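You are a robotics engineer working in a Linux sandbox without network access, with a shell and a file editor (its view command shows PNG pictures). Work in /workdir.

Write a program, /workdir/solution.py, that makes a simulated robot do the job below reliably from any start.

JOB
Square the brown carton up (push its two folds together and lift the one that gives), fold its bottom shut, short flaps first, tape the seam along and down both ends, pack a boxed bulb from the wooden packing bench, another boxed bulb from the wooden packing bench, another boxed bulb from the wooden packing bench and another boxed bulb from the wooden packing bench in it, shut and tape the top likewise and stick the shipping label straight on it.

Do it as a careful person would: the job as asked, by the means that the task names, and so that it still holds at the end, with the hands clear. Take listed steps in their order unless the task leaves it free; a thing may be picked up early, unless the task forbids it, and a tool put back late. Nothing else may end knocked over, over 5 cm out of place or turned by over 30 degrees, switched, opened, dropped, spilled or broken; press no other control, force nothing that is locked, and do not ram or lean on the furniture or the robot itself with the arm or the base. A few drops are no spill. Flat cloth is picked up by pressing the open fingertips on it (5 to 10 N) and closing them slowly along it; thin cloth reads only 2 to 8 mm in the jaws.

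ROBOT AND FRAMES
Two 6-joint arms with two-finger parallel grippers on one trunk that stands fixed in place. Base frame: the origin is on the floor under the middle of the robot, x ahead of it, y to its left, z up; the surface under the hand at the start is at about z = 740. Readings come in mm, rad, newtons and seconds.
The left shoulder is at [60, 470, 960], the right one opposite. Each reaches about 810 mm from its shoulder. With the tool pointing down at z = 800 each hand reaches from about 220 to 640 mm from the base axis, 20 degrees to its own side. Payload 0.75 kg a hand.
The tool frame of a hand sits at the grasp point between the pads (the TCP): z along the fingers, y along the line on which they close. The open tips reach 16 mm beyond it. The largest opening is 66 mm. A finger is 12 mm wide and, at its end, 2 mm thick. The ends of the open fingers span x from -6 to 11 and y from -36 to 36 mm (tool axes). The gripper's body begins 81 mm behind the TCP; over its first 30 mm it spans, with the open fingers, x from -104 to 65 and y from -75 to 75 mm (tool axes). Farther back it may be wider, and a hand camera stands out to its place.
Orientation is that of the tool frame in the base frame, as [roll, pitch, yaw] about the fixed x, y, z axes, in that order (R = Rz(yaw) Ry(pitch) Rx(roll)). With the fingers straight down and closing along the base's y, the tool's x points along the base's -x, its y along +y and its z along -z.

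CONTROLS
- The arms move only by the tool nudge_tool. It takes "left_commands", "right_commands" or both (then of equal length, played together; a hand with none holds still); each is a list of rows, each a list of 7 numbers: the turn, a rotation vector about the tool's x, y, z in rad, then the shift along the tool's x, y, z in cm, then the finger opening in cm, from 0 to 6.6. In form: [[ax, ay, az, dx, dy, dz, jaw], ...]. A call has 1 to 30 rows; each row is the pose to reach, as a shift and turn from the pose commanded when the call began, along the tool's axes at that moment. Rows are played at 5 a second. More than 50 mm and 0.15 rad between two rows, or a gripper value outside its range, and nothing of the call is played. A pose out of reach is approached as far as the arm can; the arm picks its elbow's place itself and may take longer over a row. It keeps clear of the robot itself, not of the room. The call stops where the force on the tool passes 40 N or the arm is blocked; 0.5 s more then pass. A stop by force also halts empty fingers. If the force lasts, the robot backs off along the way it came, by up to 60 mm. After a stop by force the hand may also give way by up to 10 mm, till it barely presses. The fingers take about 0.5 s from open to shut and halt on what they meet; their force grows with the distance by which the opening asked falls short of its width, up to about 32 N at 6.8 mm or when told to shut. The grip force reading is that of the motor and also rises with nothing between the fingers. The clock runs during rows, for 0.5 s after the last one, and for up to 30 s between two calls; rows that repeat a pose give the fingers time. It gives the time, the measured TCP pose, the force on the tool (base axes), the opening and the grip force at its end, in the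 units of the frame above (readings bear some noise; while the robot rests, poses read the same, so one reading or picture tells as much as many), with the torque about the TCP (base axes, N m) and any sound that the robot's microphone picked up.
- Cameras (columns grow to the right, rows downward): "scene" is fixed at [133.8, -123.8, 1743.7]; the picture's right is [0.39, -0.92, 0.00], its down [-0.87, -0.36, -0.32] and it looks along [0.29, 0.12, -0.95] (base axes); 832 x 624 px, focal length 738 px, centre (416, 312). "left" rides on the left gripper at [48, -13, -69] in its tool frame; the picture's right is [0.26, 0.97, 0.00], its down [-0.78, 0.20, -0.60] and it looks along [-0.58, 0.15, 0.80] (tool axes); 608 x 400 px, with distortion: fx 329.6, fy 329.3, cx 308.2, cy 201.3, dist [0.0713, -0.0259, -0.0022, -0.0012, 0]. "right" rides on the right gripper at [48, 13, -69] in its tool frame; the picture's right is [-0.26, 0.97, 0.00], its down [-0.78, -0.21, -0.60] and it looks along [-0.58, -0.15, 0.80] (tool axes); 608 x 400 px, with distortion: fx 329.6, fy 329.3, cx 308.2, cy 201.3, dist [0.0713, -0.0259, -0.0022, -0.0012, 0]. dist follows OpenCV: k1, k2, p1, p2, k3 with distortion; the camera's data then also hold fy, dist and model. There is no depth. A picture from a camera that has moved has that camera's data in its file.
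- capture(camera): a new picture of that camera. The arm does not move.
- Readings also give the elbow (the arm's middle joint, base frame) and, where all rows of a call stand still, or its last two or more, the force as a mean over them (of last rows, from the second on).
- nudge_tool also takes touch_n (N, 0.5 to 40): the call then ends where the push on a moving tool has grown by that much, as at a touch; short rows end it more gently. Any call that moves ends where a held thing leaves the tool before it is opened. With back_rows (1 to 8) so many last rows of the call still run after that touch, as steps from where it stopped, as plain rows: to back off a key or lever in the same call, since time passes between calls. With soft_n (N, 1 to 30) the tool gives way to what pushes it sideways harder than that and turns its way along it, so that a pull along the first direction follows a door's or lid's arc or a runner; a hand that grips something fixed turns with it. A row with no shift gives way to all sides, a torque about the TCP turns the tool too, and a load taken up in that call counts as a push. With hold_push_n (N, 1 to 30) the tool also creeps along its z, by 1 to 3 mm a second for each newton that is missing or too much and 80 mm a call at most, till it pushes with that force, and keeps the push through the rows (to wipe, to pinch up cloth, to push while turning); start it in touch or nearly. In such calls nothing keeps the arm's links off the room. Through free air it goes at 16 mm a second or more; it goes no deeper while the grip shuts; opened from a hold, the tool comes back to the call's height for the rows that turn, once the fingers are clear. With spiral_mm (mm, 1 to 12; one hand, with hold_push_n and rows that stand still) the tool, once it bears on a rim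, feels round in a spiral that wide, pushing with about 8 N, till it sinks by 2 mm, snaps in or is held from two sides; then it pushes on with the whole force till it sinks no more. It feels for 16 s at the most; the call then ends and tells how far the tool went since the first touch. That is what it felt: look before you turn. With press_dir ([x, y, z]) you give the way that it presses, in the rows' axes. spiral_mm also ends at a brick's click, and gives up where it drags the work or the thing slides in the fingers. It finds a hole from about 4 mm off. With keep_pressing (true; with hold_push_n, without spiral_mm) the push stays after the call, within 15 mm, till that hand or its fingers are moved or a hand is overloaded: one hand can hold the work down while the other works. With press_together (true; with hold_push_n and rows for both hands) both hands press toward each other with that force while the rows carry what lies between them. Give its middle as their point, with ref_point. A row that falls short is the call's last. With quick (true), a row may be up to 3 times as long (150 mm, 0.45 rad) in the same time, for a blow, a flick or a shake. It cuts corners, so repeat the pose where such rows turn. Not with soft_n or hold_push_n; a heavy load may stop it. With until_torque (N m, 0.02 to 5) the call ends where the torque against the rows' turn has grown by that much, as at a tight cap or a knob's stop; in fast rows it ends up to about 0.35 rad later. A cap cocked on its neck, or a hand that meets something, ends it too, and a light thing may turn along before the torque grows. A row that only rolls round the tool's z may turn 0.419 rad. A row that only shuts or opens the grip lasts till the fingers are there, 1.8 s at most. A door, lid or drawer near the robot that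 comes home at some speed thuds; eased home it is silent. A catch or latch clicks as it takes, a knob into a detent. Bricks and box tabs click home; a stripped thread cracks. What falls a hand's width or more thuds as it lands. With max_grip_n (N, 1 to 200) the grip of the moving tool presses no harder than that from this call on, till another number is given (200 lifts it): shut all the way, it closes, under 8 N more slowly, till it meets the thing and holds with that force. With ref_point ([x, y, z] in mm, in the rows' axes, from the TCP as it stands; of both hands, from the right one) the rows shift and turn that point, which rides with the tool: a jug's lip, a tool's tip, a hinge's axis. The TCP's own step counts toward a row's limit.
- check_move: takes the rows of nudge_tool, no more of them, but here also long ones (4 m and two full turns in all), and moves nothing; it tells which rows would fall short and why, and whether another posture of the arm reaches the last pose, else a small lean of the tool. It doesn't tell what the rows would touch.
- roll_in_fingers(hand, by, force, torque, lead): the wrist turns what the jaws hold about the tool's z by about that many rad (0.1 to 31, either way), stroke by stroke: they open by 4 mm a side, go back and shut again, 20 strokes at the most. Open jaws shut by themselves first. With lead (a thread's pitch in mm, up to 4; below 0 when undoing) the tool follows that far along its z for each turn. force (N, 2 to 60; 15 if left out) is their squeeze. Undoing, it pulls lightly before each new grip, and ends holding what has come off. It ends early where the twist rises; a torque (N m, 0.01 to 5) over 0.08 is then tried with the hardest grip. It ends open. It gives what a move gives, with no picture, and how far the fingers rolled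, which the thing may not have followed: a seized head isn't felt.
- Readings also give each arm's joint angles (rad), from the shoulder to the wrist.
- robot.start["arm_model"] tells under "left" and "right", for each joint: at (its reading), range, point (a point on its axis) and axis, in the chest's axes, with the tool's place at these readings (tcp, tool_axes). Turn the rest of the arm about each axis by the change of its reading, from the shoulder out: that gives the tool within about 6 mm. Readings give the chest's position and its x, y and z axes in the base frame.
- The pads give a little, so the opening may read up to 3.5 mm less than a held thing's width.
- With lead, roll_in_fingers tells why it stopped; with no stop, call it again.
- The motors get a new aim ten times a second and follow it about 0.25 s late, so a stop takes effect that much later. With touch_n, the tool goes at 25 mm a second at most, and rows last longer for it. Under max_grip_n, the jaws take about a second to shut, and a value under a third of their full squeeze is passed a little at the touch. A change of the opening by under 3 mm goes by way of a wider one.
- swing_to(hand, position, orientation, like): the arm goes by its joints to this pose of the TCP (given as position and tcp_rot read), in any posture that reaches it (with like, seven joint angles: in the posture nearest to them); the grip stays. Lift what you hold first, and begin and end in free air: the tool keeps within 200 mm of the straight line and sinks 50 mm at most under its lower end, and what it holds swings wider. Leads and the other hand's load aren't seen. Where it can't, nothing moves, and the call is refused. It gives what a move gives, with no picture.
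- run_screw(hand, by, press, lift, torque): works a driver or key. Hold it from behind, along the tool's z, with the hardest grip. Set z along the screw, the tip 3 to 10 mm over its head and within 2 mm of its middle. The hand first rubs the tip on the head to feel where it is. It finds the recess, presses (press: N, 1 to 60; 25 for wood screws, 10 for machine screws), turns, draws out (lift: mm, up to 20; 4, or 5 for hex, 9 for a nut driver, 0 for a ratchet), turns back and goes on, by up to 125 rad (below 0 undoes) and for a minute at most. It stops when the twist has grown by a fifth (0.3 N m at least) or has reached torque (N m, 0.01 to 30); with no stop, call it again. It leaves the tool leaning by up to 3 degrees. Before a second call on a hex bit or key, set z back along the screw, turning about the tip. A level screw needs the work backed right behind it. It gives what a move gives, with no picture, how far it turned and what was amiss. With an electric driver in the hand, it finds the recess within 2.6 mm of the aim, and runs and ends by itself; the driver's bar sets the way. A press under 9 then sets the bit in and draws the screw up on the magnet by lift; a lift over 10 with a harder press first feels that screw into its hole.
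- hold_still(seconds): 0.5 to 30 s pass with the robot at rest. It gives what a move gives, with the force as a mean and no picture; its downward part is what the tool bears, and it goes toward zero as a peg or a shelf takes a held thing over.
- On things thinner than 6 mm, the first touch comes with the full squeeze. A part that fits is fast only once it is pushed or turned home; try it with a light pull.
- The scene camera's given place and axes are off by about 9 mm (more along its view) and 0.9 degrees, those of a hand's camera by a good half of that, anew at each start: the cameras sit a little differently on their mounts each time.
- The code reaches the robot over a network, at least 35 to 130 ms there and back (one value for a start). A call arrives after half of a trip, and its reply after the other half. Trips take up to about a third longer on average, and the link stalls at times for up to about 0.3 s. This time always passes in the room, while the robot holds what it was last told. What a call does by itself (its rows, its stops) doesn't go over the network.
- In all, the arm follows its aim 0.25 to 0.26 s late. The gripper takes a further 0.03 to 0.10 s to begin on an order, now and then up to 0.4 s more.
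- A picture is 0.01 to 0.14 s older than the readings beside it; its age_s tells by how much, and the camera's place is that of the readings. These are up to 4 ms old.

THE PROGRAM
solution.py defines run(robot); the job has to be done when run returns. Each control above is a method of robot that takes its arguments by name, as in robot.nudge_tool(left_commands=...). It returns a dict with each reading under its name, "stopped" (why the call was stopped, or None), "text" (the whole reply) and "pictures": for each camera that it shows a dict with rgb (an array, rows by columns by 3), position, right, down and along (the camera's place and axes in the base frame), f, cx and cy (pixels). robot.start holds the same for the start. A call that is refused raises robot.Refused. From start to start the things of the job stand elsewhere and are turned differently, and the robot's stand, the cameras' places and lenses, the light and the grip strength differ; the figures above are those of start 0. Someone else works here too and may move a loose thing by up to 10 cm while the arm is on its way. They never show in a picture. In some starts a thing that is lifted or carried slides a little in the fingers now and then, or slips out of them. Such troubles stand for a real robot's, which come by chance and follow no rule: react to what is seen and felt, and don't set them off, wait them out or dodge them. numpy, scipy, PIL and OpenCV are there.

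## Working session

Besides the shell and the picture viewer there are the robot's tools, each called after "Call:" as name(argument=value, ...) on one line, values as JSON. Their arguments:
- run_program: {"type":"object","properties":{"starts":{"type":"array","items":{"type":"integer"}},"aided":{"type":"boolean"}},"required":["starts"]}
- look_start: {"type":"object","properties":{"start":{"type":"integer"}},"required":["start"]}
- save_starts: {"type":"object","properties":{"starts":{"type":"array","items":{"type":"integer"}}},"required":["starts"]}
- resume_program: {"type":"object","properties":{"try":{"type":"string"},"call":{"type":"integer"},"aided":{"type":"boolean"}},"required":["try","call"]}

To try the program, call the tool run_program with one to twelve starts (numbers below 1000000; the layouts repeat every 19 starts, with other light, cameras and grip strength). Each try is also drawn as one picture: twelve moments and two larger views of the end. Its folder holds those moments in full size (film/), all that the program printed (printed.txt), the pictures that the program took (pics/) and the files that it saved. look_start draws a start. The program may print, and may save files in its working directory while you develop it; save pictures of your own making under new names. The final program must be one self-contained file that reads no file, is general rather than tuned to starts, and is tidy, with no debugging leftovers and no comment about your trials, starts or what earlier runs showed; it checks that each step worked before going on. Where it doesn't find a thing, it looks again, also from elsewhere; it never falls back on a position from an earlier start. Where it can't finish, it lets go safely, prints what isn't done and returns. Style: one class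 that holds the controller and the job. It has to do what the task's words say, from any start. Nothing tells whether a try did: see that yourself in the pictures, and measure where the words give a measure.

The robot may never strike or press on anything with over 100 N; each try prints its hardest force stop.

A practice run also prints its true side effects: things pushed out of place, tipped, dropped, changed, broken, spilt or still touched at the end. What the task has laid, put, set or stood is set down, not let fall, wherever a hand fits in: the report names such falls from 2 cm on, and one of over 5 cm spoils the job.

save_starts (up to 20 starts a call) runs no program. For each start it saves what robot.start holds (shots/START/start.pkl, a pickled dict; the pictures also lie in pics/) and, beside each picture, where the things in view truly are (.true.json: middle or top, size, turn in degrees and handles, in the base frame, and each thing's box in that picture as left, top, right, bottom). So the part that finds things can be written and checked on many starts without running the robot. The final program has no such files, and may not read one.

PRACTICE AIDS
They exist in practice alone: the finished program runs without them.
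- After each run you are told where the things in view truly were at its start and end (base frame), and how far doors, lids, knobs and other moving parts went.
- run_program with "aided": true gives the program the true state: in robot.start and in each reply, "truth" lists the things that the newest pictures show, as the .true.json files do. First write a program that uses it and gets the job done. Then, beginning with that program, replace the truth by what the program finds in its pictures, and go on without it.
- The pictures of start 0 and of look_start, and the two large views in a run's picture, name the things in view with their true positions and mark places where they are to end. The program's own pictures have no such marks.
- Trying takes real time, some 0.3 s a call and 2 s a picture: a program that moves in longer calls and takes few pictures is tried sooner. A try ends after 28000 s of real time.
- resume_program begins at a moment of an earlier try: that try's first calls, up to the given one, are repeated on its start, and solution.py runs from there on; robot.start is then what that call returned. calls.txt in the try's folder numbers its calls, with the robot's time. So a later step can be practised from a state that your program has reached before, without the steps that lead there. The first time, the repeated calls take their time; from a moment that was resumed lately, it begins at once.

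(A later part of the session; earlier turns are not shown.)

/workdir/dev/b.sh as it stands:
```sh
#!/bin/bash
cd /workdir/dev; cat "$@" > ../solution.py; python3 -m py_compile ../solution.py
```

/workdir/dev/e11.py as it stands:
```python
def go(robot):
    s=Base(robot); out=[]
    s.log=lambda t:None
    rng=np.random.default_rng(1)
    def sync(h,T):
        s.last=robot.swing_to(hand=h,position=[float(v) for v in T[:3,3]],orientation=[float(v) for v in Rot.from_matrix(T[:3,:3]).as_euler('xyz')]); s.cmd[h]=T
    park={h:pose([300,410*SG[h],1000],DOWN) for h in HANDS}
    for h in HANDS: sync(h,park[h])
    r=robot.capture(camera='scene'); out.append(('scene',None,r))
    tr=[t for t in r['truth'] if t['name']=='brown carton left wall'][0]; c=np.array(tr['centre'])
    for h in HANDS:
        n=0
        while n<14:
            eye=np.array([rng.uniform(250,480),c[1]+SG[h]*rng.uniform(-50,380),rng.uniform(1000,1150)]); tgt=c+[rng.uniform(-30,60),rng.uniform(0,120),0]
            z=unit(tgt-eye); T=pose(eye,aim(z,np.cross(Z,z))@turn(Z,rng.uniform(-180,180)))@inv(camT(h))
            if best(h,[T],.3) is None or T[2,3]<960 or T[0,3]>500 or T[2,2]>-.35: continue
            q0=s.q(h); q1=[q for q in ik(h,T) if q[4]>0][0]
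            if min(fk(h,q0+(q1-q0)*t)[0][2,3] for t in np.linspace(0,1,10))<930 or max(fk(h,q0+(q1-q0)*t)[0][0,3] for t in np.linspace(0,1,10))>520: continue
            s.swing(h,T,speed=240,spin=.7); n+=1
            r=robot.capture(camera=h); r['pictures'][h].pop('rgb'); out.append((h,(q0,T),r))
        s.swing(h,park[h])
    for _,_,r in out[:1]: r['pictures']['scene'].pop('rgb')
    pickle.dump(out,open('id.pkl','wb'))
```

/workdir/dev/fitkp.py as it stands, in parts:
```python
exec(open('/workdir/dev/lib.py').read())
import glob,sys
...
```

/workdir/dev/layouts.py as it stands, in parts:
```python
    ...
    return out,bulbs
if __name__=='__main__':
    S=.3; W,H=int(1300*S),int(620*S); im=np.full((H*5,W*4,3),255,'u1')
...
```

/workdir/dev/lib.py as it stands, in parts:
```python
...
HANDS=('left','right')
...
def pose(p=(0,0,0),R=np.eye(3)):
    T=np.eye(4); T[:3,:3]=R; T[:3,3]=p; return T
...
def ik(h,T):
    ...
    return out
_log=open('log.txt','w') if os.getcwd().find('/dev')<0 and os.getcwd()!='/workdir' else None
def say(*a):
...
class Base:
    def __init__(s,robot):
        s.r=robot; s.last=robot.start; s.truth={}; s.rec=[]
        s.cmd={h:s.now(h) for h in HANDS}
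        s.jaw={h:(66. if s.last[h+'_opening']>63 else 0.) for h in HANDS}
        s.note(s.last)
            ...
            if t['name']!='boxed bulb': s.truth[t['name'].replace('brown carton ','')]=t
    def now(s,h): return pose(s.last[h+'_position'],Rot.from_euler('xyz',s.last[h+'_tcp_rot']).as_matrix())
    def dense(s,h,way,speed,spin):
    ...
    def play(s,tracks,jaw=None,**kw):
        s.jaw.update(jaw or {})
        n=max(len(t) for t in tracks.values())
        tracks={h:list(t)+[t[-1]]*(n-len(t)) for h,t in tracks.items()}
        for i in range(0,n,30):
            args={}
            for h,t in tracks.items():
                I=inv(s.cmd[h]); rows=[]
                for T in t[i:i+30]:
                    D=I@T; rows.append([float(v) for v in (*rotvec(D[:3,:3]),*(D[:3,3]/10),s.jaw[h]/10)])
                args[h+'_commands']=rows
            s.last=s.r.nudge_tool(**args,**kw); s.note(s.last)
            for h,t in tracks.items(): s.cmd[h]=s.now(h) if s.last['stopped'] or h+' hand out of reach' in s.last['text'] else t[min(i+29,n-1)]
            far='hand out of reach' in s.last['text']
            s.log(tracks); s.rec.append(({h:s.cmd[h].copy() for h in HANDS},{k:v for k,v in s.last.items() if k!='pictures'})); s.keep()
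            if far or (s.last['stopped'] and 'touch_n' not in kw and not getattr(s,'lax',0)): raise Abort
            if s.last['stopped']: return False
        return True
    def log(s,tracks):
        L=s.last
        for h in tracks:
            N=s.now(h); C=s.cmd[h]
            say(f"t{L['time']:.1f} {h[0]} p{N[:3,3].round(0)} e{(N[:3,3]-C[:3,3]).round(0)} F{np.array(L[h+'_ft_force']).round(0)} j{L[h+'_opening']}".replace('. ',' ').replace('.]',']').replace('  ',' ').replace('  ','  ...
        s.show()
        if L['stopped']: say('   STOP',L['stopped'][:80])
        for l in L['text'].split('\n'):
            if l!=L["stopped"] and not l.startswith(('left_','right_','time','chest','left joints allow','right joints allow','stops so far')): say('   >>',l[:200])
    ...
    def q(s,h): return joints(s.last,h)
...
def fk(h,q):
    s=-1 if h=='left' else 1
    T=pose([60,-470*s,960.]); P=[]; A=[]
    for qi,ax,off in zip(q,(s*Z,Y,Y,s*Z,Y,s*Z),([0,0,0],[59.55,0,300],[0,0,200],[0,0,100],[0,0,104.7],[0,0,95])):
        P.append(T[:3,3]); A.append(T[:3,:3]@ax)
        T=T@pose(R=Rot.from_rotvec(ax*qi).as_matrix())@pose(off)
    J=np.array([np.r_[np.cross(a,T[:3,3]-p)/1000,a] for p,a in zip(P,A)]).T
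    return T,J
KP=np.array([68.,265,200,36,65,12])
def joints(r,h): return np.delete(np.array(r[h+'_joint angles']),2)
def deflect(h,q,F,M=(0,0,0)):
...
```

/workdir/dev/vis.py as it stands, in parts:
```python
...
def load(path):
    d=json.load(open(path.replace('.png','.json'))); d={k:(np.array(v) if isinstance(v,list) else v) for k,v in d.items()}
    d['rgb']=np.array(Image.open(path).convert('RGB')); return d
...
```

Call:
run_program(starts=[0,10,3,16], aided=true)

```text
start 0: the program crashed; ended at 6 s after 4 calls; force stops 0; side effects: none; picture: runs/049_start0/film.png
truly, at the start (base frame, mm): boxed bulb middle [303.0, 70.0, 764.0], turned 3.0 degrees; brown carton inside top [340.0, -140.0, 823.0], turned -90.0 degrees; boxed bulb middle [407.0, 20.0, 764.0], turned 178.0 degrees; boxed bulb middle [435.0, 164.0, 764.0], turned 5.0 degrees; boxed bulb middle [309.0, 165.0, 764.0], turned -4.0 degrees; shipping label middle [575.0, 115.0, 815.0], turned -90.0 degrees; brown carton left wall middle [390.0, -100.0, 748.0], turned to 2.0 degrees (shut 90.0, open 0.0); brown carton back wall middle [390.0, -300.0, 751.0], turned to 178.0 degrees (shut 90.0, open 0.0); brown carton front bottom flap middle [294.0, -140.0, 742.0], turned to 0.0 degrees (shut 90.0, open 0.0); brown carton left bottom flap middle [298.0, -100.0, 748.0], turned to 0.0 degrees (shut 90.0, open 0.0); brown carton front top flap middle [486.0, -140.0, 742.0], turned to 0.0 degrees (shut 90.0, open 0.0); brown carton back bottom flap middle [294.0, -300.0, 751.0], turned to 0.0 degrees (shut 90.0, open 0.0); brown carton left top flap middle [482.0, -100.0, 748.0], turned to 0.0 degrees (shut 90.0, open 0.0); brown carton back top flap middle [486.0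, -300.0, 751.0], turned to 0.0 degrees (shut 90.0, open 0.0); label feeder middle [601.0, 115.0, 777.0], turned -90.0 degrees; carton leaflet middle [642.0, -190.0, 873.0], turned -90.0 degrees
truly, at the end (base frame, mm): boxed bulb middle [303.0, 70.0, 764.0], turned 3.0 degrees; brown carton inside top [340.0, -140.0, 823.0], turned -90.0 degrees; boxed bulb middle [407.0, 20.0, 764.0], turned 178.0 degrees; boxed bulb middle [435.0, 164.0, 764.0], turned 5.0 degrees; boxed bulb middle [309.0, 165.0, 764.0], turned -4.0 degrees; shipping label middle [575.0, 115.0, 815.0], turned -90.0 degrees; brown carton back bottom flap middle [294.0, -300.0, 751.0], turned to 0.0 degrees (shut 90.0, open 0.0); brown carton back wall middle [390.0, -300.0, 751.0], turned to 178.0 degrees (shut 90.0, open 0.0); label feeder middle [601.0, 115.0, 777.0], turned -90.0 degrees; red tape gun middle [424.0, -548.0, 769.0], turned 5.0 degrees; brown carton back top flap middle [486.0, -300.0, 751.0], turned to 0.0 degrees (shut 90.0, open 0.0); brown carton left wall middle [390.0, -100.0, 748.0], turned to 2.0 degrees (shut 90.0, open 0.0); brown carton front bottom flap middle [294.0, -140.0, 742.0], turned to 0.0 degrees (shut 90.0, open 0.0); brown carton left bottom flap middle [298.0, -100.0, 748.0], turned to 0.0 degrees (shut 90.0, open 0.0); brown carton left top flap middle [482.0, -100.0, 748.0], turned to 0.0 degrees (shut 90.0, open 0.0); brown carton front top flap middle [486.0, -140.0, 742.0], turned to 0.0 degrees (shut 90.0, open 0.0)
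truly, parts that move: brown carton left wall turns from 90 (shut) to 0 (open) degrees: 2 at the start, 2 to 2 on the way, 2 at the end; brown carton back wall turns from 90 (shut) to 0 (open) degrees: 178 at the start, 178 to 178 on the way, 178 at the end; brown carton front bottom flap turns from 90 (shut) to 0 (open) degrees: 0 at the start, 0 to 0 on the way, 0 at the end; brown carton left bottom flap turns from 90 (shut) to 0 (open) degrees: 0 at the start, 0 to 0 on the way, 0 at the end; brown carton front top flap turns from 90 (shut) to 0 (open) degrees: 0 at the start, 0 to 0 on the way, 0 at the end; brown carton back bottom flap turns from 90 (shut) to 0 (open) degrees: 0 at the start, 0 to 0 on the way, 0 at the end; brown carton left top flap turns from 90 (shut) to 0 (open) degrees: 0 at the start, 0 to 0 on the way, 0 at the end; brown carton back top flap turns from 90 (shut) to 0 (open) degrees: 0 at the start, 0 to 0 on the way, 0 at the end
Traceback (most recent call last):
  File "solution.py", line 44, in run
    try: go(robot)
         ~~^^^^^^^
  File "solution.py", line 251, in go
    s.swing(h,T,speed=240,spin=.7); n+=1
    ~~~~~~~^^^^^^^^^^^^^^^^^^^^^^^
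  File "solution.py", line 109, in swing
    return s.play({h:[way[i] for i in idx]},None if jaw is None else {h:jaw})
           ~~~~~~^^^^^^^^^^^^^^^^^^^^^^^^^^^^^^^^^^^^^^^^^^^^^^^^^^^^^^^^^^^^
  File "solution.py", line 85, in play
    s.log(tracks); s.rec.append(({h:s.cmd[h].copy() for h in HANDS},{k:v for k,v in s.last.items() if k!='pictures'})); s.keep()
                                                                                                                        ~~~~~~^^
  File "solution.py", line 54, in keep
    s.states[round(s.last['time'],1)]=pickle.dumps({k:v for k,v in s.__dict__.items() if k not in('r','last','rec','states','shown','tr')})
                                      ~~~~~~~~~~~~^^^^^^^^^^^^^^^^^^^^^^^^^^^^^^^^^^^^^^^^^^^^^^^^^^^^^^^^^^^^^^^^^^^^^^^^^^^^^^^^^^^^^^^^^
AttributeError: Can't get local object 'go.<locals>.<lambda>'

start 10: the program crashed; ended at 4 s after 3 calls; force stops 0; side effects: none; picture: runs/049_start10/film.png
truly, at the start (base frame, mm): brown carton middle [390.0, -40.0, 742.0], turned -90.0 degrees; boxed bulb middle [467.0, 173.0, 764.0], turned 148.0 degrees; brown carton inside top [340.0, -40.0, 823.0], turned -90.0 degrees; boxed bulb middle [309.0, 265.0, 764.0], turned -4.0 degrees; boxed bulb middle [435.0, 264.0, 764.0], turned 5.0 degrees; boxed bulb middle [303.0, 170.0, 764.0], turned 3.0 degrees; shipping label middle [575.0, 215.0, 815.0], turned -90.0 degrees; brown carton left bottom flap middle [298.0, 0.0, 748.0], turned to 0.0 degrees (shut 90.0, open 0.0); brown carton front bottom flap middle [294.0, -40.0, 742.0], turned to 0.0 degrees (shut 90.0, open 0.0); label feeder middle [601.0, 215.0, 777.0], turned -90.0 degrees; brown carton left wall middle [390.0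, 0.0, 748.0], turned to 2.0 degrees (shut 90.0, open 0.0); brown carton back bottom flap middle [294.0, -200.0, 751.0], turned to 0.0 degrees (shut 90.0, open 0.0); brown carton back wall middle [390.0, -200.0, 751.0], turned to 178.0 degrees (shut 90.0, open 0.0); brown carton left top flap middle [482.0, 0.0, 748.0], turned to 0.0 degrees (shut 90.0, open 0.0); brown carton front top flap middle [486.0, -40.0, 742.0], turned to 0.0 degrees (shut 90.0, open 0.0); brown carton back top flap middle [486.0, -200.0, 751.0], turned to 0.0 degrees (shut 90.0, open 0.0)
truly, at the end (base frame, mm): boxed bulb middle [467.0, 173.0, 764.0], turned 148.0 degrees; brown carton inside top [340.0, -40.0, 823.0], turned -90.0 degrees; boxed bulb middle [309.0, 265.0, 764.0], turned -4.0 degrees; boxed bulb middle [435.0, 264.0, 764.0], turned 5.0 degrees; boxed bulb middle [303.0, 170.0, 764.0], turned 3.0 degrees; shipping label middle [575.0, 215.0, 815.0], turned -90.0 degrees; red tape gun middle [424.0, -448.0, 769.0], turned 5.0 degrees; brown carton right bottom flap middle [298.0, -240.0, 745.0], turned to -0.0 degrees (shut 90.0, open 0.0); brown carton right wall middle [390.0, -240.0, 745.0], turned to 2.0 degrees (shut 90.0, open 0.0); brown carton back bottom flap middle [294.0, -200.0, 751.0], turned to 0.0 degrees (shut 90.0, open 0.0); brown carton back wall middle [390.0, -200.0, 751.0], turned to 178.0 degrees (shut 90.0, open 0.0); brown carton right top flap middle [482.0, -240.0, 745.0], turned to -0.0 degrees (shut 90.0, open 0.0); brown carton back top flap middle [486.0, -200.0, 751.0], turned to 0.0 degrees (shut 90.0, open 0.0); label feeder middle [601.0, 215.0, 777.0], turned -90.0 degrees; brown carton front bottom flap middle [294.0, -40.0, 742.0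], turned to 0.0 degrees (shut 90.0, open 0.0)
truly, parts that move: brown carton left bottom flap turns from 90 (shut) to 0 (open) degrees: 0 at the start, 0 to 0 on the way, 0 at the end; brown carton front bottom flap turns from 90 (shut) to 0 (open) degrees: 0 at the start, 0 to 0 on the way, 0 at the end; brown carton left wall turns from 90 (shut) to 0 (open) degrees: 2 at the start, 2 to 2 on the way, 2 at the end; brown carton back bottom flap turns from 90 (shut) to 0 (open) degrees: 0 at the start, 0 to 0 on the way, 0 at the end; brown carton back wall turns from 90 (shut) to 0 (open) degrees: 178 at the start, 178 to 178 on the way, 178 at the end; brown carton left top flap turns from 90 (shut) to 0 (open) degrees: 0 at the start, 0 to 0 on the way, 0 at the end; brown carton front top flap turns from 90 (shut) to 0 (open) degrees: 0 at the start, 0 to 0 on the way, 0 at the end; brown carton back top flap turns from 90 (shut) to 0 (open) degrees: 0 at the start, 0 to 0 on the way, 0 at the end
Traceback (most recent call last):
  File "solution.py", line 44, in run
    try: go(robot)
         ~~^^^^^^^
  File "solution.py", line 242, in go
    tr=[t for t in r['truth'] if t['name']=='brown carton left wall'][0]; c=np.array(tr['centre'])
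       ~~~~~~~~~~~~~~~~~~~~~~~~~~~~~~~~~~~~~~~~~~~~~~~~~~~~~~~~~~~~~~^^^
IndexError: list index out of range

start 3: the program crashed; ended at 3 s after 3 calls; force stops 0; side effects: none; picture: runs/049_start3/film.png
truly, at the start (base frame, mm): brown carton middle [435.0, -98.0, 742.0], turned -97.0 degrees; boxed bulb middle [343.0, 114.0, 764.0], turned -3.0 degrees; brown carton inside top [386.0, -91.0, 823.0], turned -97.0 degrees; boxed bulb middle [484.0, 110.0, 764.0], turned -158.0 degrees; boxed bulb middle [476.0, 201.0, 764.0], turned 13.0 degrees; boxed bulb middle [336.0, 201.0, 764.0], turned 1.0 degrees; shipping label middle [662.0, 191.0, 815.0], turned -77.0 degrees; brown carton front bottom flap middle [340.0, -85.0, 742.0], turned to 0.0 degrees (shut 90.0, open 0.0); brown carton left bottom flap middle [349.0, -46.0, 748.0], turned to 0.0 degrees (shut 90.0, open 0.0); brown carton left wall middle [441.0, -58.0, 748.0], turned to 2.0 degrees (shut 90.0, open 0.0); brown carton back bottom flap middle [320.0, -244.0, 751.0], turned to 0.0 degrees (shut 90.0, open 0.0); brown carton back wall middle [415.0, -256.0, 751.0], turned to 178.0 degrees (shut 90.0, open 0.0); label feeder middle [688.0, 197.0, 777.0], turned -77.0 degrees; brown carton left top flap middle [532.0, -69.0, 748.0], turned to 0.0 degrees (shut 90.0, open 0.0); brown carton front top flap middle [531.0, -110.0, 742.0], turned to 0.0 degrees (shut 90.0, open 0.0); brown carton back top flap middle [511.0, -268.0, 751.0], turned to 0.0 degrees (shut 90.0, open 0.0)
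truly, at the end (base frame, mm): boxed bulb middle [343.0, 114.0, 764.0], turned -3.0 degrees; brown carton inside top [386.0, -91.0, 823.0], turned -97.0 degrees; boxed bulb middle [484.0, 110.0, 764.0], turned -158.0 degrees; boxed bulb middle [476.0, 201.0, 764.0], turned 13.0 degrees; boxed bulb middle [336.0, 201.0, 764.0], turned 1.0 degrees; shipping label middle [662.0, 191.0, 815.0], turned -77.0 degrees; brown carton right bottom flap middle [319.0, -284.0, 745.0], turned to -0.0 degrees (shut 90.0, open 0.0); brown carton right wall middle [410.0, -296.0, 745.0], turned to 2.0 degrees (shut 90.0, open 0.0); brown carton back bottom flap middle [320.0, -244.0, 751.0], turned to 0.0 degrees (shut 90.0, open 0.0); brown carton back wall middle [415.0, -256.0, 751.0], turned to 178.0 degrees (shut 90.0, open 0.0); brown carton right top flap middle [502.0, -308.0, 745.0], turned to -0.0 degrees (shut 90.0, open 0.0); brown carton back top flap middle [511.0, -268.0, 751.0], turned to 0.0 degrees (shut 90.0, open 0.0); red tape gun middle [569.0, -522.0, 769.0], turned -10.0 degrees; brown carton front bottom flap middle [340.0, -85.0, 742.0], turned to 0.0 degrees (shut 90.0, open 0.0); brown carton left bottom flap middle [349.0, -46.0, 748.0], turned to 0.0 degrees (shut 90.0, open 0.0)
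truly, parts that move: brown carton front bottom flap turns from 90 (shut) to 0 (open) degrees: 0 at the start, 0 to 0 on the way, 0 at the end; brown carton left bottom flap turns from 90 (shut) to 0 (open) degrees: 0 at the start, 0 to 0 on the way, 0 at the end; brown carton left wall turns from 90 (shut) to 0 (open) degrees: 2 at the start, 2 to 2 on the way, 2 at the end; brown carton back bottom flap turns from 90 (shut) to 0 (open) degrees: 0 at the start, 0 to 0 on the way, 0 at the end; brown carton back wall turns from 90 (shut) to 0 (open) degrees: 178 at the start, 178 to 178 on the way, 178 at the end; brown carton left top flap turns from 90 (shut) to 0 (open) degrees: 0 at the start, 0 to 0 on the way, 0 at the end; brown carton front top flap turns from 90 (shut) to 0 (open) degrees: 0 at the start, 0 to 0 on the way, 0 at the end; brown carton back top flap turns from 90 (shut) to 0 (open) degrees: 0 at the start, 0 to 0 on the way, 0 at the end
Traceback (most recent call last):
  File "solution.py", line 44, in run
    try: go(robot)
         ~~^^^^^^^
  File "solution.py", line 242, in go
    tr=[t for t in r['truth'] if t['name']=='brown carton left wall'][0]; c=np.array(tr['centre'])
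       ~~~~~~~~~~~~~~~~~~~~~~~~~~~~~~~~~~~~~~~~~~~~~~~~~~~~~~~~~~~~~~^^^
IndexError: list index out of range

start 16: the program crashed; ended at 6 s after 4 calls; force stops 0; side effects: none; picture: runs/049_start16/film.png
truly, at the start (base frame, mm): brown carton middle [416.0, -228.0, 742.0], turned -80.0 degrees; boxed bulb middle [362.0, 162.0, 764.0], turned 22.0 degrees; brown carton inside top [367.0, -237.0, 823.0], turned -80.0 degrees; boxed bulb middle [339.0, 10.0, 764.0], turned -18.0 degrees; boxed bulb middle [497.0, 162.0, 764.0], turned 4.0 degrees; boxed bulb middle [468.0, 17.0, 764.0], turned 167.0 degrees; shipping label middle [631.0, 99.0, 815.0], turned -67.0 degrees; brown carton left bottom flap middle [317.0, -205.0, 748.0], turned to 0.0 degrees (shut 90.0, open 0.0); brown carton front bottom flap middle [321.0, -245.0, 742.0], turned to 0.0 degrees (shut 90.0, open 0.0); brown carton left wall middle [409.0, -189.0, 748.0], turned to 2.0 degrees (shut 90.0, open 0.0); brown carton left top flap middle [500.0, -173.0, 748.0], turned to 0.0 degrees (shut 90.0, open 0.0); label feeder middle [655.0, 109.0, 777.0], turned -67.0 degrees; brown carton front top flap middle [510.0, -212.0, 742.0], turned to 0.0 degrees (shut 90.0, open 0.0); brown carton back bottom flap middle [349.0, -403.0, 751.0], turned to 0.0 degrees (shut 90.0, open 0.0)
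truly, at the end (base frame, mm): brown carton middle [416.0, -228.0, 742.0], turned -80.0 degrees; boxed bulb middle [362.0, 162.0, 764.0], turned 22.0 degrees; brown carton inside top [367.0, -237.0, 823.0], turned -80.0 degrees; boxed bulb middle [339.0, 10.0, 764.0], turned -18.0 degrees; boxed bulb middle [497.0, 162.0, 764.0], turned 4.0 degrees; boxed bulb middle [468.0, 17.0, 764.0], turned 167.0 degrees; shipping label middle [631.0, 99.0, 815.0], turned -67.0 degrees; brown carton back bottom flap middle [349.0, -403.0, 751.0], turned to 0.0 degrees (shut 90.0, open 0.0); brown carton right bottom flap middle [359.0, -441.0, 745.0], turned to -0.0 degrees (shut 90.0, open 0.0); brown carton back wall middle [443.0, -386.0, 751.0], turned to 178.0 degrees (shut 90.0, open 0.0); brown carton right wall middle [450.0, -426.0, 745.0], turned to 2.0 degrees (shut 90.0, open 0.0); brown carton front bottom flap middle [321.0, -245.0, 742.0], turned to 0.0 degrees (shut 90.0, open 0.0); brown carton left bottom flap middle [317.0, -205.0, 748.0], turned to 0.0 degrees (shut 90.0, open 0.0); label feeder middle [655.0, 109.0, 777.0], turned -67.0 degrees; brown carton back top flap middle [538.0, -369.0, 751.0], turned to 0.0 degrees (shut 90.0, open 0.0); brown carton right top flap middle [541.0, -409.0, 745.0], turned to -0.0 degrees (shut 90.0, open 0.0)
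truly, parts that move: brown carton left bottom flap turns from 90 (shut) to 0 (open) degrees: 0 at the start, 0 to 0 on the way, 0 at the end; brown carton front bottom flap turns from 90 (shut) to 0 (open) degrees: 0 at the start, 0 to 0 on the way, 0 at the end; brown carton left wall turns from 90 (shut) to 0 (open) degrees: 2 at the start, 2 to 2 on the way, 2 at the end; brown carton left top flap turns from 90 (shut) to 0 (open) degrees: 0 at the start, 0 to 0 on the way, 0 at the end; brown carton front top flap turns from 90 (shut) to 0 (open) degrees: 0 at the start, 0 to 0 on the way, 0 at the end; brown carton back bottom flap turns from 90 (shut) to 0 (open) degrees: 0 at the start, 0 to 0 on the way, 0 at the end; brown carton right bottom flap turns from 90 (shut) to 0 (open) degrees: -0 at the start, -0 to -0 on the way, -0 at the end; brown carton back wall turns from 90 (shut) to 0 (open) degrees: 178 at the start, 178 to 178 on the way, 178 at the end
Traceback (most recent call last):
  File "solution.py", line 44, in run
    try: go(robot)
         ~~^^^^^^^
  File "solution.py", line 251, in go
    s.swing(h,T,speed=240,spin=.7); n+=1
    ~~~~~~~^^^^^^^^^^^^^^^^^^^^^^^
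  File "solution.py", line 109, in swing
    return s.play({h:[way[i] for i in idx]},None if jaw is None else {h:jaw})
           ~~~~~~^^^^^^^^^^^^^^^^^^^^^^^^^^^^^^^^^^^^^^^^^^^^^^^^^^^^^^^^^^^^
  File "solution.py", line 85, in play
    s.log(tracks); s.rec.append(({h:s.cmd[h].copy() for h in HANDS},{k:v for k,v in s.last.items() if k!='pictures'})); s.keep()
                                                                                                                        ~~~~~~^^
  File "solution.py", line 54, in keep
    s.states[round(s.last['time'],1)]=pickle.dumps({k:v for k,v in s.__dict__.items() if k not in('r','last','rec','states','shown','tr')})
                                      ~~~~~~~~~~~~^^^^^^^^^^^^^^^^^^^^^^^^^^^^^^^^^^^^^^^^^^^^^^^^^^^^^^^^^^^^^^^^^^^^^^^^^^^^^^^^^^^^^^^^^
AttributeError: Can't get local object 'go.<locals>.<lambda>'
```

```bash
cd /workdir/dev; cat > mock.py <<'E'
# kinematic stand-in: python3 mock.py [start | run:time]
import sys,pickle,os,json,copy,numpy as np
from scipy.spatial.transform import Rotation as Rot
L={}; exec(open('/workdir/dev/lib.py').read().replace("_log=open(","_log=None and open("),L); pose,ik,fk=L['pose'],L['ik'],L['fk']
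class Mock:
    class Refused(Exception): pass
    def __init__(s,st,truth):
        s.start=st; st['truth']=s.truth=truth; s.t=st['time']; s.n=0
        s.T={h:pose(st[h+'_position'],Rot.from_euler('xyz',st[h+'_tcp_rot']).as_matrix()) for h in('left','right')}
        s.q={h:np.delete(st[h+'_joint angles'],2) for h in s.T}; s.j={h:st[h+'_opening'] for h in s.T}
    def reply(s,text='',pic=None):
        r={'stopped':None,'text':text,'time':s.t,'truth':s.truth,'pictures':{pic:dict(PICS[pic])} if pic else {}}; s.n+=1
        for h,T in s.T.items():
            r.update({h+'_position':list(T[:3,3]),h+'_tcp_rot':list(Rot.from_matrix(T[:3,:3]).as_euler('xyz')),h+'_ft_force':[0,0,0],h+'_moment':[0,0,0],h+'_opening':s.j[h],h+'_gripper_force':0,h+'_joint angles':list(np.insert(s.q[h],2,0))})
        return r
    def nudge_tool(s,left_commands=None,right_commands=None,**kw):
        text=''; json.dumps([left_commands,right_commands,kw])
        assert not(left_commands and right_commands) or len(left_commands)==len(right_commands)
        for h,rows in (('left',left_commands),('right',right_commands)):
            if not rows: continue
            assert len(rows)<=30; T0=s.T[h]
            for i,r in enumerate(rows):
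                T=T0@pose(np.array(r[3:6])*10,Rot.from_rotvec(r[:3]).as_matrix()); D=L['inv'](s.T[h])@T
                assert np.linalg.norm(D[:3,3])<=50 and np.linalg.norm(L['rotvec'](D[:3,:3]))<=.15 and 0<=r[6]<=6.6,(h,i,D,r)
                qs=ik(h,T); q=min(qs,key=lambda q:np.abs(q-s.q[h]).max()) if qs else None
                if q is None or np.abs(q-s.q[h]).max()>.9: print('MOCK',h,'out of reach',i,T[:3,3].round(),s.q[h].round(2),q); text=h+' hand out of reach'; break
                s.T[h]=T; s.q[h]=q; s.j[h]=r[6]*10
        s.t+=.2*len(left_commands or right_commands)+.6
        return s.reply(text)
    def swing_to(s,hand,position,orientation,like=None):
        T=pose(position,Rot.from_euler('xyz',orientation).as_matrix()); ref=np.delete(like,2) if like else s.q[hand]
        s.q[hand]=min(ik(hand,T),key=lambda q:np.abs(q-ref).sum()); s.T[hand]=T; s.t+=3; return s.reply()
    def capture(s,camera): return s.reply(pic=camera)
    def hold_still(s,seconds): s.t+=seconds; return s.reply()
a=sys.argv[1] if len(sys.argv)>1 else '10'
k=a if ':' not in a else '10'
st=pickle.load(open(f'/workdir/shots/{k}/start.pkl','rb')); PICS=st['pictures']
truth=json.load(open(f'/workdir/shots/{k}/pics/000_scene.true.json'))['things']
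if ':' in a:
    import glob
    run,t=a.split(':'); rec=pickle.load(open(glob.glob(f'/workdir/runs/{run}_*/rec.pkl')[0],'rb'))
    r=[x for x in (y[1] for y in rec) if x['time']<=float(t)+.1][-1]; st=dict(r,pictures=PICS); truth=r.get('truth',[])
os.makedirs('/tmp/mock',exist_ok=True); os.chdir('/tmp/mock')
G={'__name__':'s'}; exec(compile(open('/workdir/solution.py').read(),'solution.py','exec'),G)
m=Mock(st,truth); G['run'](m); print('mock done',m.n,'calls',round(m.t-st['time']),'s')
E
sed -i "s/    s.log=lambda t:None/    Base.log=lambda s,t:None/; s/    tr=\[t for t in r\['truth'\].*/    c=np.array([t for t in r['truth'] if t['name']=='brown carton back wall'][0]['centre'])+[0,200,0]/" e11.py; ./b.sh lib.py e11.py; for k in 0 10 16; do timeout 100 python3 mock.py $k 2>&1 | tail -3; done
```

```text
       [ 0.14,  0.99,  0.05,  5.9 ],
       [-0.03, -0.05,  1.  , -5.77],
       [ 0.  ,  0.  ,  0.  ,  1.  ]]), [1.4308886140827957, 0.2950363519684739, -2.2318033190807487, 7.737909024277281, 0.4445577931310879, -0.8467118457807488, 6.6])
mock done 62 calls 132 s
    c=np.array([t for t in r['truth'] if t['name']=='brown carton back wall'][0]['centre'])+[0,200,0]
               ~~~~~~~~~~~~~~~~~~~~~~~~~~~~~~~~~~~~~~~~~~~~~~~~~~~~~~~~~~~~~~^^^
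IndexError: list index out of range
```

```bash
cd /workdir/dev; sed -i "s/    c=np.array(\[t for t in r.*/    c=np.array([390,20,745.])/; s/speed=240,spin=.7/speed=220,spin=.62/" e11.py; ./b.sh lib.py e11.py; for k in 0 10 3; do timeout 100 python3 mock.py $k 2>&1 | tail -2; done
```

```text
mock done 67 calls 160 s
mock done 67 calls 160 s
mock done 67 calls 160 s
```

Call:
run_program(starts=[0,10,3], aided=true)

```text
start 0: the program ran to its end; ended at 155 s after 66 calls; force stops 0; side effects: none; picture: runs/050_start0/film.png
truly, at the start (base frame, mm): boxed bulb middle [303.0, 70.0, 764.0], turned 3.0 degrees; brown carton inside top [340.0, -140.0, 823.0], turned -90.0 degrees; boxed bulb middle [407.0, 20.0, 764.0], turned 178.0 degrees; boxed bulb middle [435.0, 164.0, 764.0], turned 5.0 degrees; boxed bulb middle [309.0, 165.0, 764.0], turned -4.0 degrees; shipping label middle [575.0, 115.0, 815.0], turned -90.0 degrees; brown carton left wall middle [390.0, -100.0, 748.0], turned to 2.0 degrees (shut 90.0, open 0.0); brown carton back wall middle [390.0, -300.0, 751.0], turned to 178.0 degrees (shut 90.0, open 0.0); brown carton front bottom flap middle [294.0, -140.0, 742.0], turned to 0.0 degrees (shut 90.0, open 0.0); brown carton left bottom flap middle [298.0, -100.0, 748.0], turned to 0.0 degrees (shut 90.0, open 0.0); brown carton front top flap middle [486.0, -140.0, 742.0], turned to 0.0 degrees (shut 90.0, open 0.0); brown carton back bottom flap middle [294.0, -300.0, 751.0], turned to 0.0 degrees (shut 90.0, open 0.0); brown carton left top flap middle [482.0, -100.0, 748.0], turned to 0.0 degrees (shut 90.0, open 0.0); brown carton back top flap middle [486.0, -300.0, 751.0], turned to 0.0 degrees (shut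 90.0, open 0.0); label feeder middle [601.0, 115.0, 777.0], turned -90.0 degrees; carton leaflet middle [642.0, -190.0, 873.0], turned -90.0 degrees
truly, at the end (base frame, mm): brown carton middle [390.0, -140.0, 742.0], turned -90.0 degrees; boxed bulb middle [303.0, 70.0, 764.0], turned 3.0 degrees; brown carton inside top [340.0, -140.0, 823.0], turned -90.0 degrees; boxed bulb middle [407.0, 20.0, 764.0], turned 178.0 degrees; boxed bulb middle [435.0, 164.0, 764.0], turned 5.0 degrees; boxed bulb middle [309.0, 165.0, 764.0], turned -4.0 degrees; shipping label middle [575.0, 115.0, 815.0], turned -90.0 degrees; brown carton back bottom flap middle [294.0, -300.0, 751.0], turned to 0.0 degrees (shut 90.0, open 0.0); brown carton back wall middle [390.0, -300.0, 751.0], turned to 178.0 degrees (shut 90.0, open 0.0); red tape gun middle [424.0, -548.0, 769.0], turned 5.0 degrees; brown carton back top flap middle [486.0, -300.0, 751.0], turned to 0.0 degrees (shut 90.0, open 0.0); brown carton front bottom flap middle [294.0, -140.0, 742.0], turned to 0.0 degrees (shut 90.0, open 0.0); brown carton left bottom flap middle [298.0, -100.0, 748.0], turned to 0.0 degrees (shut 90.0, open 0.0); brown carton left wall middle [390.0, -100.0, 748.0], turned to 2.0 degrees (shut 90.0, open 0.0); brown carton front top flap middle [486.0, -140.0, 742.0], turned to 0.0 degrees (shut 90.0, open 0.0); carton leaflet middle [642.0, -190.0, 873.0], turned -90.0 degrees
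truly, parts that move: brown carton left wall turns from 90 (shut) to 0 (open) degrees: 2 at the start, 2 to 2 on the way, 2 at the end; brown carton back wall turns from 90 (shut) to 0 (open) degrees: 178 at the start, 178 to 178 on the way, 178 at the end; brown carton front bottom flap turns from 90 (shut) to 0 (open) degrees: 0 at the start, 0 to 0 on the way, 0 at the end; brown carton left bottom flap turns from 90 (shut) to 0 (open) degrees: 0 at the start, 0 to 0 on the way, 0 at the end; brown carton front top flap turns from 90 (shut) to 0 (open) degrees: 0 at the start, 0 to 0 on the way, 0 at the end; brown carton back bottom flap turns from 90 (shut) to 0 (open) degrees: 0 at the start, 0 to 0 on the way, 0 at the end; brown carton left top flap turns from 90 (shut) to 0 (open) degrees: 0 at the start, 0 to 0 on the way, 0 at the end; brown carton back top flap turns from 90 (shut) to 0 (open) degrees: 0 at the start, 0 to 0 on the way, 0 at the end

start 10: the program ran to its end; ended at 162 s after 66 calls; force stops 0; side effects: none; picture: runs/050_start10/film.png
truly, at the start (base frame, mm): brown carton middle [390.0, -40.0, 742.0], turned -90.0 degrees; boxed bulb middle [467.0, 173.0, 764.0], turned 148.0 degrees; brown carton inside top [340.0, -40.0, 823.0], turned -90.0 degrees; boxed bulb middle [309.0, 265.0, 764.0], turned -4.0 degrees; boxed bulb middle [435.0, 264.0, 764.0], turned 5.0 degrees; boxed bulb middle [303.0, 170.0, 764.0], turned 3.0 degrees; shipping label middle [575.0, 215.0, 815.0], turned -90.0 degrees; brown carton left bottom flap middle [298.0, 0.0, 748.0], turned to 0.0 degrees (shut 90.0, open 0.0); brown carton front bottom flap middle [294.0, -40.0, 742.0], turned to 0.0 degrees (shut 90.0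, open 0.0); label feeder middle [601.0, 215.0, 777.0], turned -90.0 degrees; brown carton left wall middle [390.0, 0.0, 748.0], turned to 2.0 degrees (shut 90.0, open 0.0); brown carton back bottom flap middle [294.0, -200.0, 751.0], turned to 0.0 degrees (shut 90.0, open 0.0); brown carton back wall middle [390.0, -200.0, 751.0], turned to 178.0 degrees (shut 90.0, open 0.0); brown carton left top flap middle [482.0, 0.0, 748.0], turned to 0.0 degrees (shut 90.0, open 0.0); brown carton front top flap middle [486.0, -40.0, 742.0], turned to 0.0 degrees (shut 90.0, open 0.0); brown carton back top flap middle [486.0, -200.0, 751.0], turned to 0.0 degrees (shut 90.0, open 0.0)
truly, at the end (base frame, mm): brown carton middle [390.0, -40.0, 742.0], turned -90.0 degrees; boxed bulb middle [467.0, 173.0, 764.0], turned 148.0 degrees; brown carton inside top [340.0, -40.0, 823.0], turned -90.0 degrees; boxed bulb middle [309.0, 265.0, 764.0], turned -4.0 degrees; boxed bulb middle [435.0, 264.0, 764.0], turned 5.0 degrees; boxed bulb middle [303.0, 170.0, 764.0], turned 3.0 degrees; shipping label middle [575.0, 215.0, 815.0], turned -90.0 degrees; red tape gun middle [424.0, -448.0, 769.0], turned 5.0 degrees; brown carton right bottom flap middle [298.0, -240.0, 745.0], turned to -0.0 degrees (shut 90.0, open 0.0); brown carton right wall middle [390.0, -240.0, 745.0], turned to 2.0 degrees (shut 90.0, open 0.0); brown carton back bottom flap middle [294.0, -200.0, 751.0], turned to 0.0 degrees (shut 90.0, open 0.0); brown carton back wall middle [390.0, -200.0, 751.0], turned to 178.0 degrees (shut 90.0, open 0.0); brown carton right top flap middle [482.0, -240.0, 745.0], turned to -0.0 degrees (shut 90.0, open 0.0); brown carton back top flap middle [486.0, -200.0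, 751.0], turned to 0.0 degrees (shut 90.0, open 0.0); label feeder middle [601.0, 215.0, 777.0], turned -90.0 degrees; brown carton front bottom flap middle [294.0, -40.0, 742.0], turned to 0.0 degrees (shut 90.0, open 0.0)
truly, parts that move: brown carton left bottom flap turns from 90 (shut) to 0 (open) degrees: 0 at the start, 0 to 0 on the way, 0 at the end; brown carton front bottom flap turns from 90 (shut) to 0 (open) degrees: 0 at the start, 0 to 0 on the way, 0 at the end; brown carton left wall turns from 90 (shut) to 0 (open) degrees: 2 at the start, 2 to 2 on the way, 2 at the end; brown carton back bottom flap turns from 90 (shut) to 0 (open) degrees: 0 at the start, 0 to 0 on the way, 0 at the end; brown carton back wall turns from 90 (shut) to 0 (open) degrees: 178 at the start, 178 to 178 on the way, 178 at the end; brown carton left top flap turns from 90 (shut) to 0 (open) degrees: 0 at the start, 0 to 0 on the way, 0 at the end; brown carton front top flap turns from 90 (shut) to 0 (open) degrees: 0 at the start, 0 to 0 on the way, 0 at the end; brown carton back top flap turns from 90 (shut) to 0 (open) degrees: 0 at the start, 0 to 0 on the way, 0 at the end

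start 3: the program ran to its end; ended at 157 s after 66 calls; force stops 0; side effects: none; picture: runs/050_start3/film.png
truly, at the start (base frame, mm): brown carton middle [435.0, -98.0, 742.0], turned -97.0 degrees; boxed bulb middle [343.0, 114.0, 764.0], turned -3.0 degrees; brown carton inside top [386.0, -91.0, 823.0], turned -97.0 degrees; boxed bulb middle [484.0, 110.0, 764.0], turned -158.0 degrees; boxed bulb middle [476.0, 201.0, 764.0], turned 13.0 degrees; boxed bulb middle [336.0, 201.0, 764.0], turned 1.0 degrees; shipping label middle [662.0, 191.0, 815.0], turned -77.0 degrees; brown carton front bottom flap middle [340.0, -85.0, 742.0], turned to 0.0 degrees (shut 90.0, open 0.0); brown carton left bottom flap middle [349.0, -46.0, 748.0], turned to 0.0 degrees (shut 90.0, open 0.0); brown carton left wall middle [441.0, -58.0, 748.0], turned to 2.0 degrees (shut 90.0, open 0.0); brown carton back bottom flap middle [320.0, -244.0, 751.0], turned to 0.0 degrees (shut 90.0, open 0.0); brown carton back wall middle [415.0, -256.0, 751.0], turned to 178.0 degrees (shut 90.0, open 0.0); label feeder middle [688.0, 197.0, 777.0], turned -77.0 degrees; brown carton left top flap middle [532.0, -69.0, 748.0], turned to 0.0 degrees (shut 90.0, open 0.0); brown carton front top flap middle [531.0, -110.0, 742.0], turned to 0.0 degrees (shut 90.0, open 0.0); brown carton back top flap middle [511.0, -268.0, 751.0], turned to 0.0 degrees (shut 90.0, open 0.0)
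truly, at the end (base frame, mm): brown carton middle [435.0, -98.0, 742.0], turned -97.0 degrees; boxed bulb middle [343.0, 114.0, 764.0], turned -3.0 degrees; brown carton inside top [386.0, -91.0, 823.0], turned -97.0 degrees; boxed bulb middle [484.0, 110.0, 764.0], turned -158.0 degrees; boxed bulb middle [476.0, 201.0, 764.0], turned 13.0 degrees; boxed bulb middle [336.0, 201.0, 764.0], turned 1.0 degrees; shipping label middle [662.0, 191.0, 815.0], turned -77.0 degrees; brown carton right bottom flap middle [319.0, -284.0, 745.0], turned to -0.0 degrees (shut 90.0, open 0.0); brown carton right wall middle [410.0, -296.0, 745.0], turned to 2.0 degrees (shut 90.0, open 0.0); brown carton back bottom flap middle [320.0, -244.0, 751.0], turned to 0.0 degrees (shut 90.0, open 0.0); brown carton back wall middle [415.0, -256.0, 751.0], turned to 178.0 degrees (shut 90.0, open 0.0); brown carton right top flap middle [502.0, -308.0, 745.0], turned to -0.0 degrees (shut 90.0, open 0.0); brown carton back top flap middle [511.0, -268.0, 751.0], turned to 0.0 degrees (shut 90.0, open 0.0); red tape gun middle [569.0, -522.0, 769.0], turned -10.0 degrees; brown carton front bottom flap middle [340.0, -85.0, 742.0], turned to 0.0 degrees (shut 90.0, open 0.0); brown carton left bottom flap middle [349.0, -46.0, 748.0], turned to 0.0 degrees (shut 90.0, open 0.0)
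truly, parts that move: brown carton front bottom flap turns from 90 (shut) to 0 (open) degrees: 0 at the start, 0 to 0 on the way, 0 at the end; brown carton left bottom flap turns from 90 (shut) to 0 (open) degrees: 0 at the start, 0 to 0 on the way, 0 at the end; brown carton left wall turns from 90 (shut) to 0 (open) degrees: 2 at the start, 2 to 2 on the way, 2 at the end; brown carton back bottom flap turns from 90 (shut) to 0 (open) degrees: 0 at the start, 0 to 0 on the way, 0 at the end; brown carton back wall turns from 90 (shut) to 0 (open) degrees: 178 at the start, 178 to 178 on the way, 178 at the end; brown carton left top flap turns from 90 (shut) to 0 (open) degrees: 0 at the start, 0 to 0 on the way, 0 at the end; brown carton front top flap turns from 90 (shut) to 0 (open) degrees: 0 at the start, 0 to 0 on the way, 0 at the end; brown carton back top flap turns from 90 (shut) to 0 (open) degrees: 0 at the start, 0 to 0 on the way, 0 at the end
```

```bash
cd /workdir/dev; cat > fitarm.py <<'E'
exec(open('/workdir/dev/lib.py').read())
import pickle,glob,json
from scipy.optimize import least_squares
def feats(h,q):
    s=-1 if h=='left' else 1
    T=pose([60,-470*s,960.]); P=[]; A=[]
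    for qi,ax,off in zip(q,(s*Z,Y,Y,s*Z,Y,s*Z),([0,0,0],[59.55,0,300],[0,0,200],[0,0,100],[0,0,104.7],[0,0,95])):
        P.append(T[:3,3]); A.append(T[:3,:3]@ax); T=T@pose(R=Rot.from_rotvec(ax*qi).as_matrix())@pose(off)
    pts=[(P[2],2),(P[4],4),(T[:3,3]-100*T[:3,2],6)]
    return np.array([[ (np.cross(p-P[j],-Z)@A[j]/1000 if j<n else 0) for p,n in pts] for j in range(6)])
DATA={}
for st in (0,10,3):
    out=pickle.load(open(f'/workdir/runs/050_start{st}/id.pkl','rb'))
    for h in HANDS:
        D=[]
        for hh,a,r in out:
            if hh!=h: continue
            q0,T=a; q=joints(r,h); qc=min(ik(h,T),key=lambda a:np.abs(a-q).sum())
            Tm=pose(r[h+'_position'],Rot.from_euler('xyz',r[h+'_tcp_rot']).as_matrix()); qm=min(ik(h,Tm),key=lambda a:np.abs(a-q).sum())
            D.append((qc-q0,qm-qc,fk(h,qm)[1].T@np.r_[r[h+'_ft_force'],r[h+'_moment']],feats(h,qm),qm,Tm,r))
        DATA[st,h]=D
if __name__=='__main__':
  for j in range(6):
    print('joint',j)
    for (st,h),D in DATA.items():
        d,e,tau,G=(np.array(x) for x in list(zip(*D))[:4]); g=G[:,j]@[1,1,1.]
        A=np.c_[-np.tanh(d[:,j]/.01),g] if j else -np.tanh(d[:,j:j+1]/.01)
        c=np.linalg.lstsq(A,e[:,j],rcond=None)[0]
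        A2=np.c_[tau[:,j],g]; c2=np.linalg.lstsq(A2,e[:,j],rcond=None)[0]
        print('  ',st,h,'fric,sag',c*1000,'res',((e[:,j]-A@c).std()*1000).round(1),'mean',(e[:,j].mean()*1000).round(1),'| kp',round(1/c2[0]),'sag',(c2[1]*1000).round(1),'res',((e[:,j]-A2@c2).std()*1000).round(1))
E
python3 fitarm.py; python3 -c "
import pickle
o=pickle.load(open('/workdir/runs/050_start3/id.pkl','rb')); r=o[3][2]; print(r['truth'][:3]); print(r['pictures'])"; ls ../runs/050_start3/pics | head -5
```

```text
[{'name': 'brown carton', 'centre': [435.0, -98.0, 742.0], 'size': [240.0, 111.0, 4.0], 'yaw': -97.0, 'tilt': 0, 'foot_top_z': [740.0, 743.0]}, {'name': 'boxed bulb', 'centre': [343.0, 114.0, 764.0], 'size': [88.0, 48.0, 48.0], 'yaw': -3.0, 'tilt': 0, 'foot_top_z': [740.0, 788.0]}, {'name': 'brown carton inside', 'top': [386.0, -91.0, 823.0], 'size': [228.0, 148.0], 'yaw': -97.0}]
{'left': {'position': array([ 327.7,  307.2, 1037.6]), 'right': array([ 0.6808,  0.618 , -0.3932]), 'down': array([ 0.714 , -0.4401,  0.5445]), 'along': array([ 0.1634, -0.6514, -0.7409]), 'f': 329.6, 'cx': 308.2, 'cy': 201.3, 'fy': 329.3, 'dist': array([ 0.0713, -0.0259, -0.0022, -0.0012,  0.    ]), 'model': 'radial', 'age_s': 0.037}}
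000_left.json
000_left.png
000_right.json
000_right.png
000_scene.jsonTraceback (most recent call last):
  File "/workdir/dev/fitarm.py", line 18, in <module>
    q0,T=a; q=joints(r,h); qc=min(ik(h,T),key=lambda a:np.abs(a-q).sum())
              ~~~~~~^^^^^
  File "<string>", line 139, in joints
KeyError: 'left_joint angles'
```

```bash
cd /workdir/dev; python3 - <<'E'
import re
s=open('fitarm.py').read()
s=s.replace("    for h in HANDS:\n        D=[]","    rec=pickle.load(open(f'/workdir/runs/050_start{st}/rec.pkl','rb'))\n    for h in HANDS:\n        D=[]")
s=s.replace("q0,T=a; q=","q0,T=a; r=dict([x for c,x in rec if np.abs(c[h]-T).max()<1e-3][0],**r); q=")
open('fitarm.py','w').write(s)
E
python3 fitarm.py
```

```text
joint 0
   0 left fric,sag [0.67] res 2.7 mean 0.2 | kp -507 sag 0.0 res 2.7
   0 right fric,sag [3.06] res 1.9 mean 1.3 | kp -1475 sag 0.0 res 3.4
   10 left fric,sag [3.54] res 3.8 mean 2.9 | kp 625 sag 0.0 res 4.6
   10 right fric,sag [2.04] res 2.1 mean 0.2 | kp -697 sag 0.0 res 2.9
   3 left fric,sag [3.74] res 4.5 mean 2.6 | kp -204 sag 0.0 res 4.9
   3 right fric,sag [2.67] res 2.6 mean 0.8 | kp 11175 sag 0.0 res 3.6
joint 1
   0 left fric,sag [11.55 16.25] res 4.4 mean 14.6 | kp -739 sag 14.6 res 12.1
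   0 right fric,sag [10.9  14.62] res 5.2 mean 14.4 | kp -494 sag 14.6 res 11.8
   10 left fric,sag [13.12 17.12] res 2.8 mean 16.3 | kp -231 sag 15.8 res 12.9
   10 right fric,sag [12.55 12.87] res 3.6 mean 13.2 | kp 55 sag 9.5 res 11.2
   3 left fric,sag [12.34 16.34] res 4.8 mean 15.8 | kp 341 sag 13.6 res 12.8
   3 right fric,sag [11.56 14.6 ] res 4.5 mean 14.2 | kp 66 sag 9.0 res 10.8
joint 2
   0 left fric,sag [ 7.86 11.51] res 6.9 mean 7.7 | kp 121 sag 11.5 res 6.9
   0 right fric,sag [ 7.84 12.25] res 8.4 mean 9.6 | kp 128 sag 12.5 res 9.1
   10 left fric,sag [7.92 7.67] res 2.7 mean 5.6 | kp 141 sag 8.9 res 4.4
   10 right fric,sag [ 8.51 16.09] res 4.6 mean 12.2 | kp 95 sag 18.2 res 3.9
   3 left fric,sag [ 8.36 10.11] res 6.6 mean 7.1 | kp 148 sag 11.8 res 8.5
   3 right fric,sag [ 6.93 12.63] res 5.6 mean 9.6 | kp 132 sag 13.9 res 5.8
joint 3
   0 left fric,sag [ 5.39 75.49] res 2.9 mean -0.5 | kp -524 sag 172.9 res 4.2
   0 right fric,sag [ 5.45 55.06] res 3.8 mean -1.1 | kp -66 sag 140.9 res 5.6
   10 left fric,sag [ 2.94 99.09] res 2.5 mean -1.2 | kp 1174 sag 151.6 res 3.1
   10 right fric,sag [ 4.92 83.24] res 3.1 mean -1.0 | kp 91 sag 131.7 res 5.0
   3 left fric,sag [ 3.19 87.85] res 2.1 mean -1.4 | kp 72 sag 138.1 res 2.2
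   3 right fric,sag [ 4.92 88.63] res 4.1 mean -1.8 | kp 70 sag 129.6 res 5.5
joint 4
   0 left fric,sag [  3.09 -16.44] res 3.9 mean 0.4 | kp -638 sag 42.2 res 4.7
   0 right fric,sag [ 2.1  43.53] res 4.9 mean 0.8 | kp -1040 sag 85.0 res 5.3
   10 left fric,sag [ 5.82 53.15] res 5.3 mean 3.2 | kp -1766 sag 132.5 res 6.6
   10 right fric,sag [ 6.28 -4.83] res 2.7 mean -0.2 | kp -133 sag 108.6 res 4.8
   3 left fric,sag [ 4.9  53.19] res 7.8 mean 2.2 | kp 901 sag 93.7 res 8.7
   3 right fric,sag [3.82 4.56] res 4.9 mean 1.5 | kp -243 sag 70.6 res 5.5
joint 5
   0 left fric,sag [3.97 0.  ] res 4.5 mean -1.7 | kp 17 sag 0.0 res 5.9
   0 right fric,sag [3.96 0.  ] res 4.1 mean 0.4 | kp 8 sag 0.0 res 4.7
   10 left fric,sag [3.31 0.  ] res 1.6 mean 1.6 | kp 7 sag 0.0 res 2.9
   10 right fric,sag [1.51 0.  ] res 4.9 mean -1.3 | kp 23 sag 0.0 res 4.9
   3 left fric,sag [6.17 0.  ] res 3.3 mean 1.7 | kp 16 sag -0.0 res 7.0
   3 right fric,sag [ 1.34 -0.  ] res 4.7 mean 1.6 | kp -13 sag 0.0 res 4.4
```

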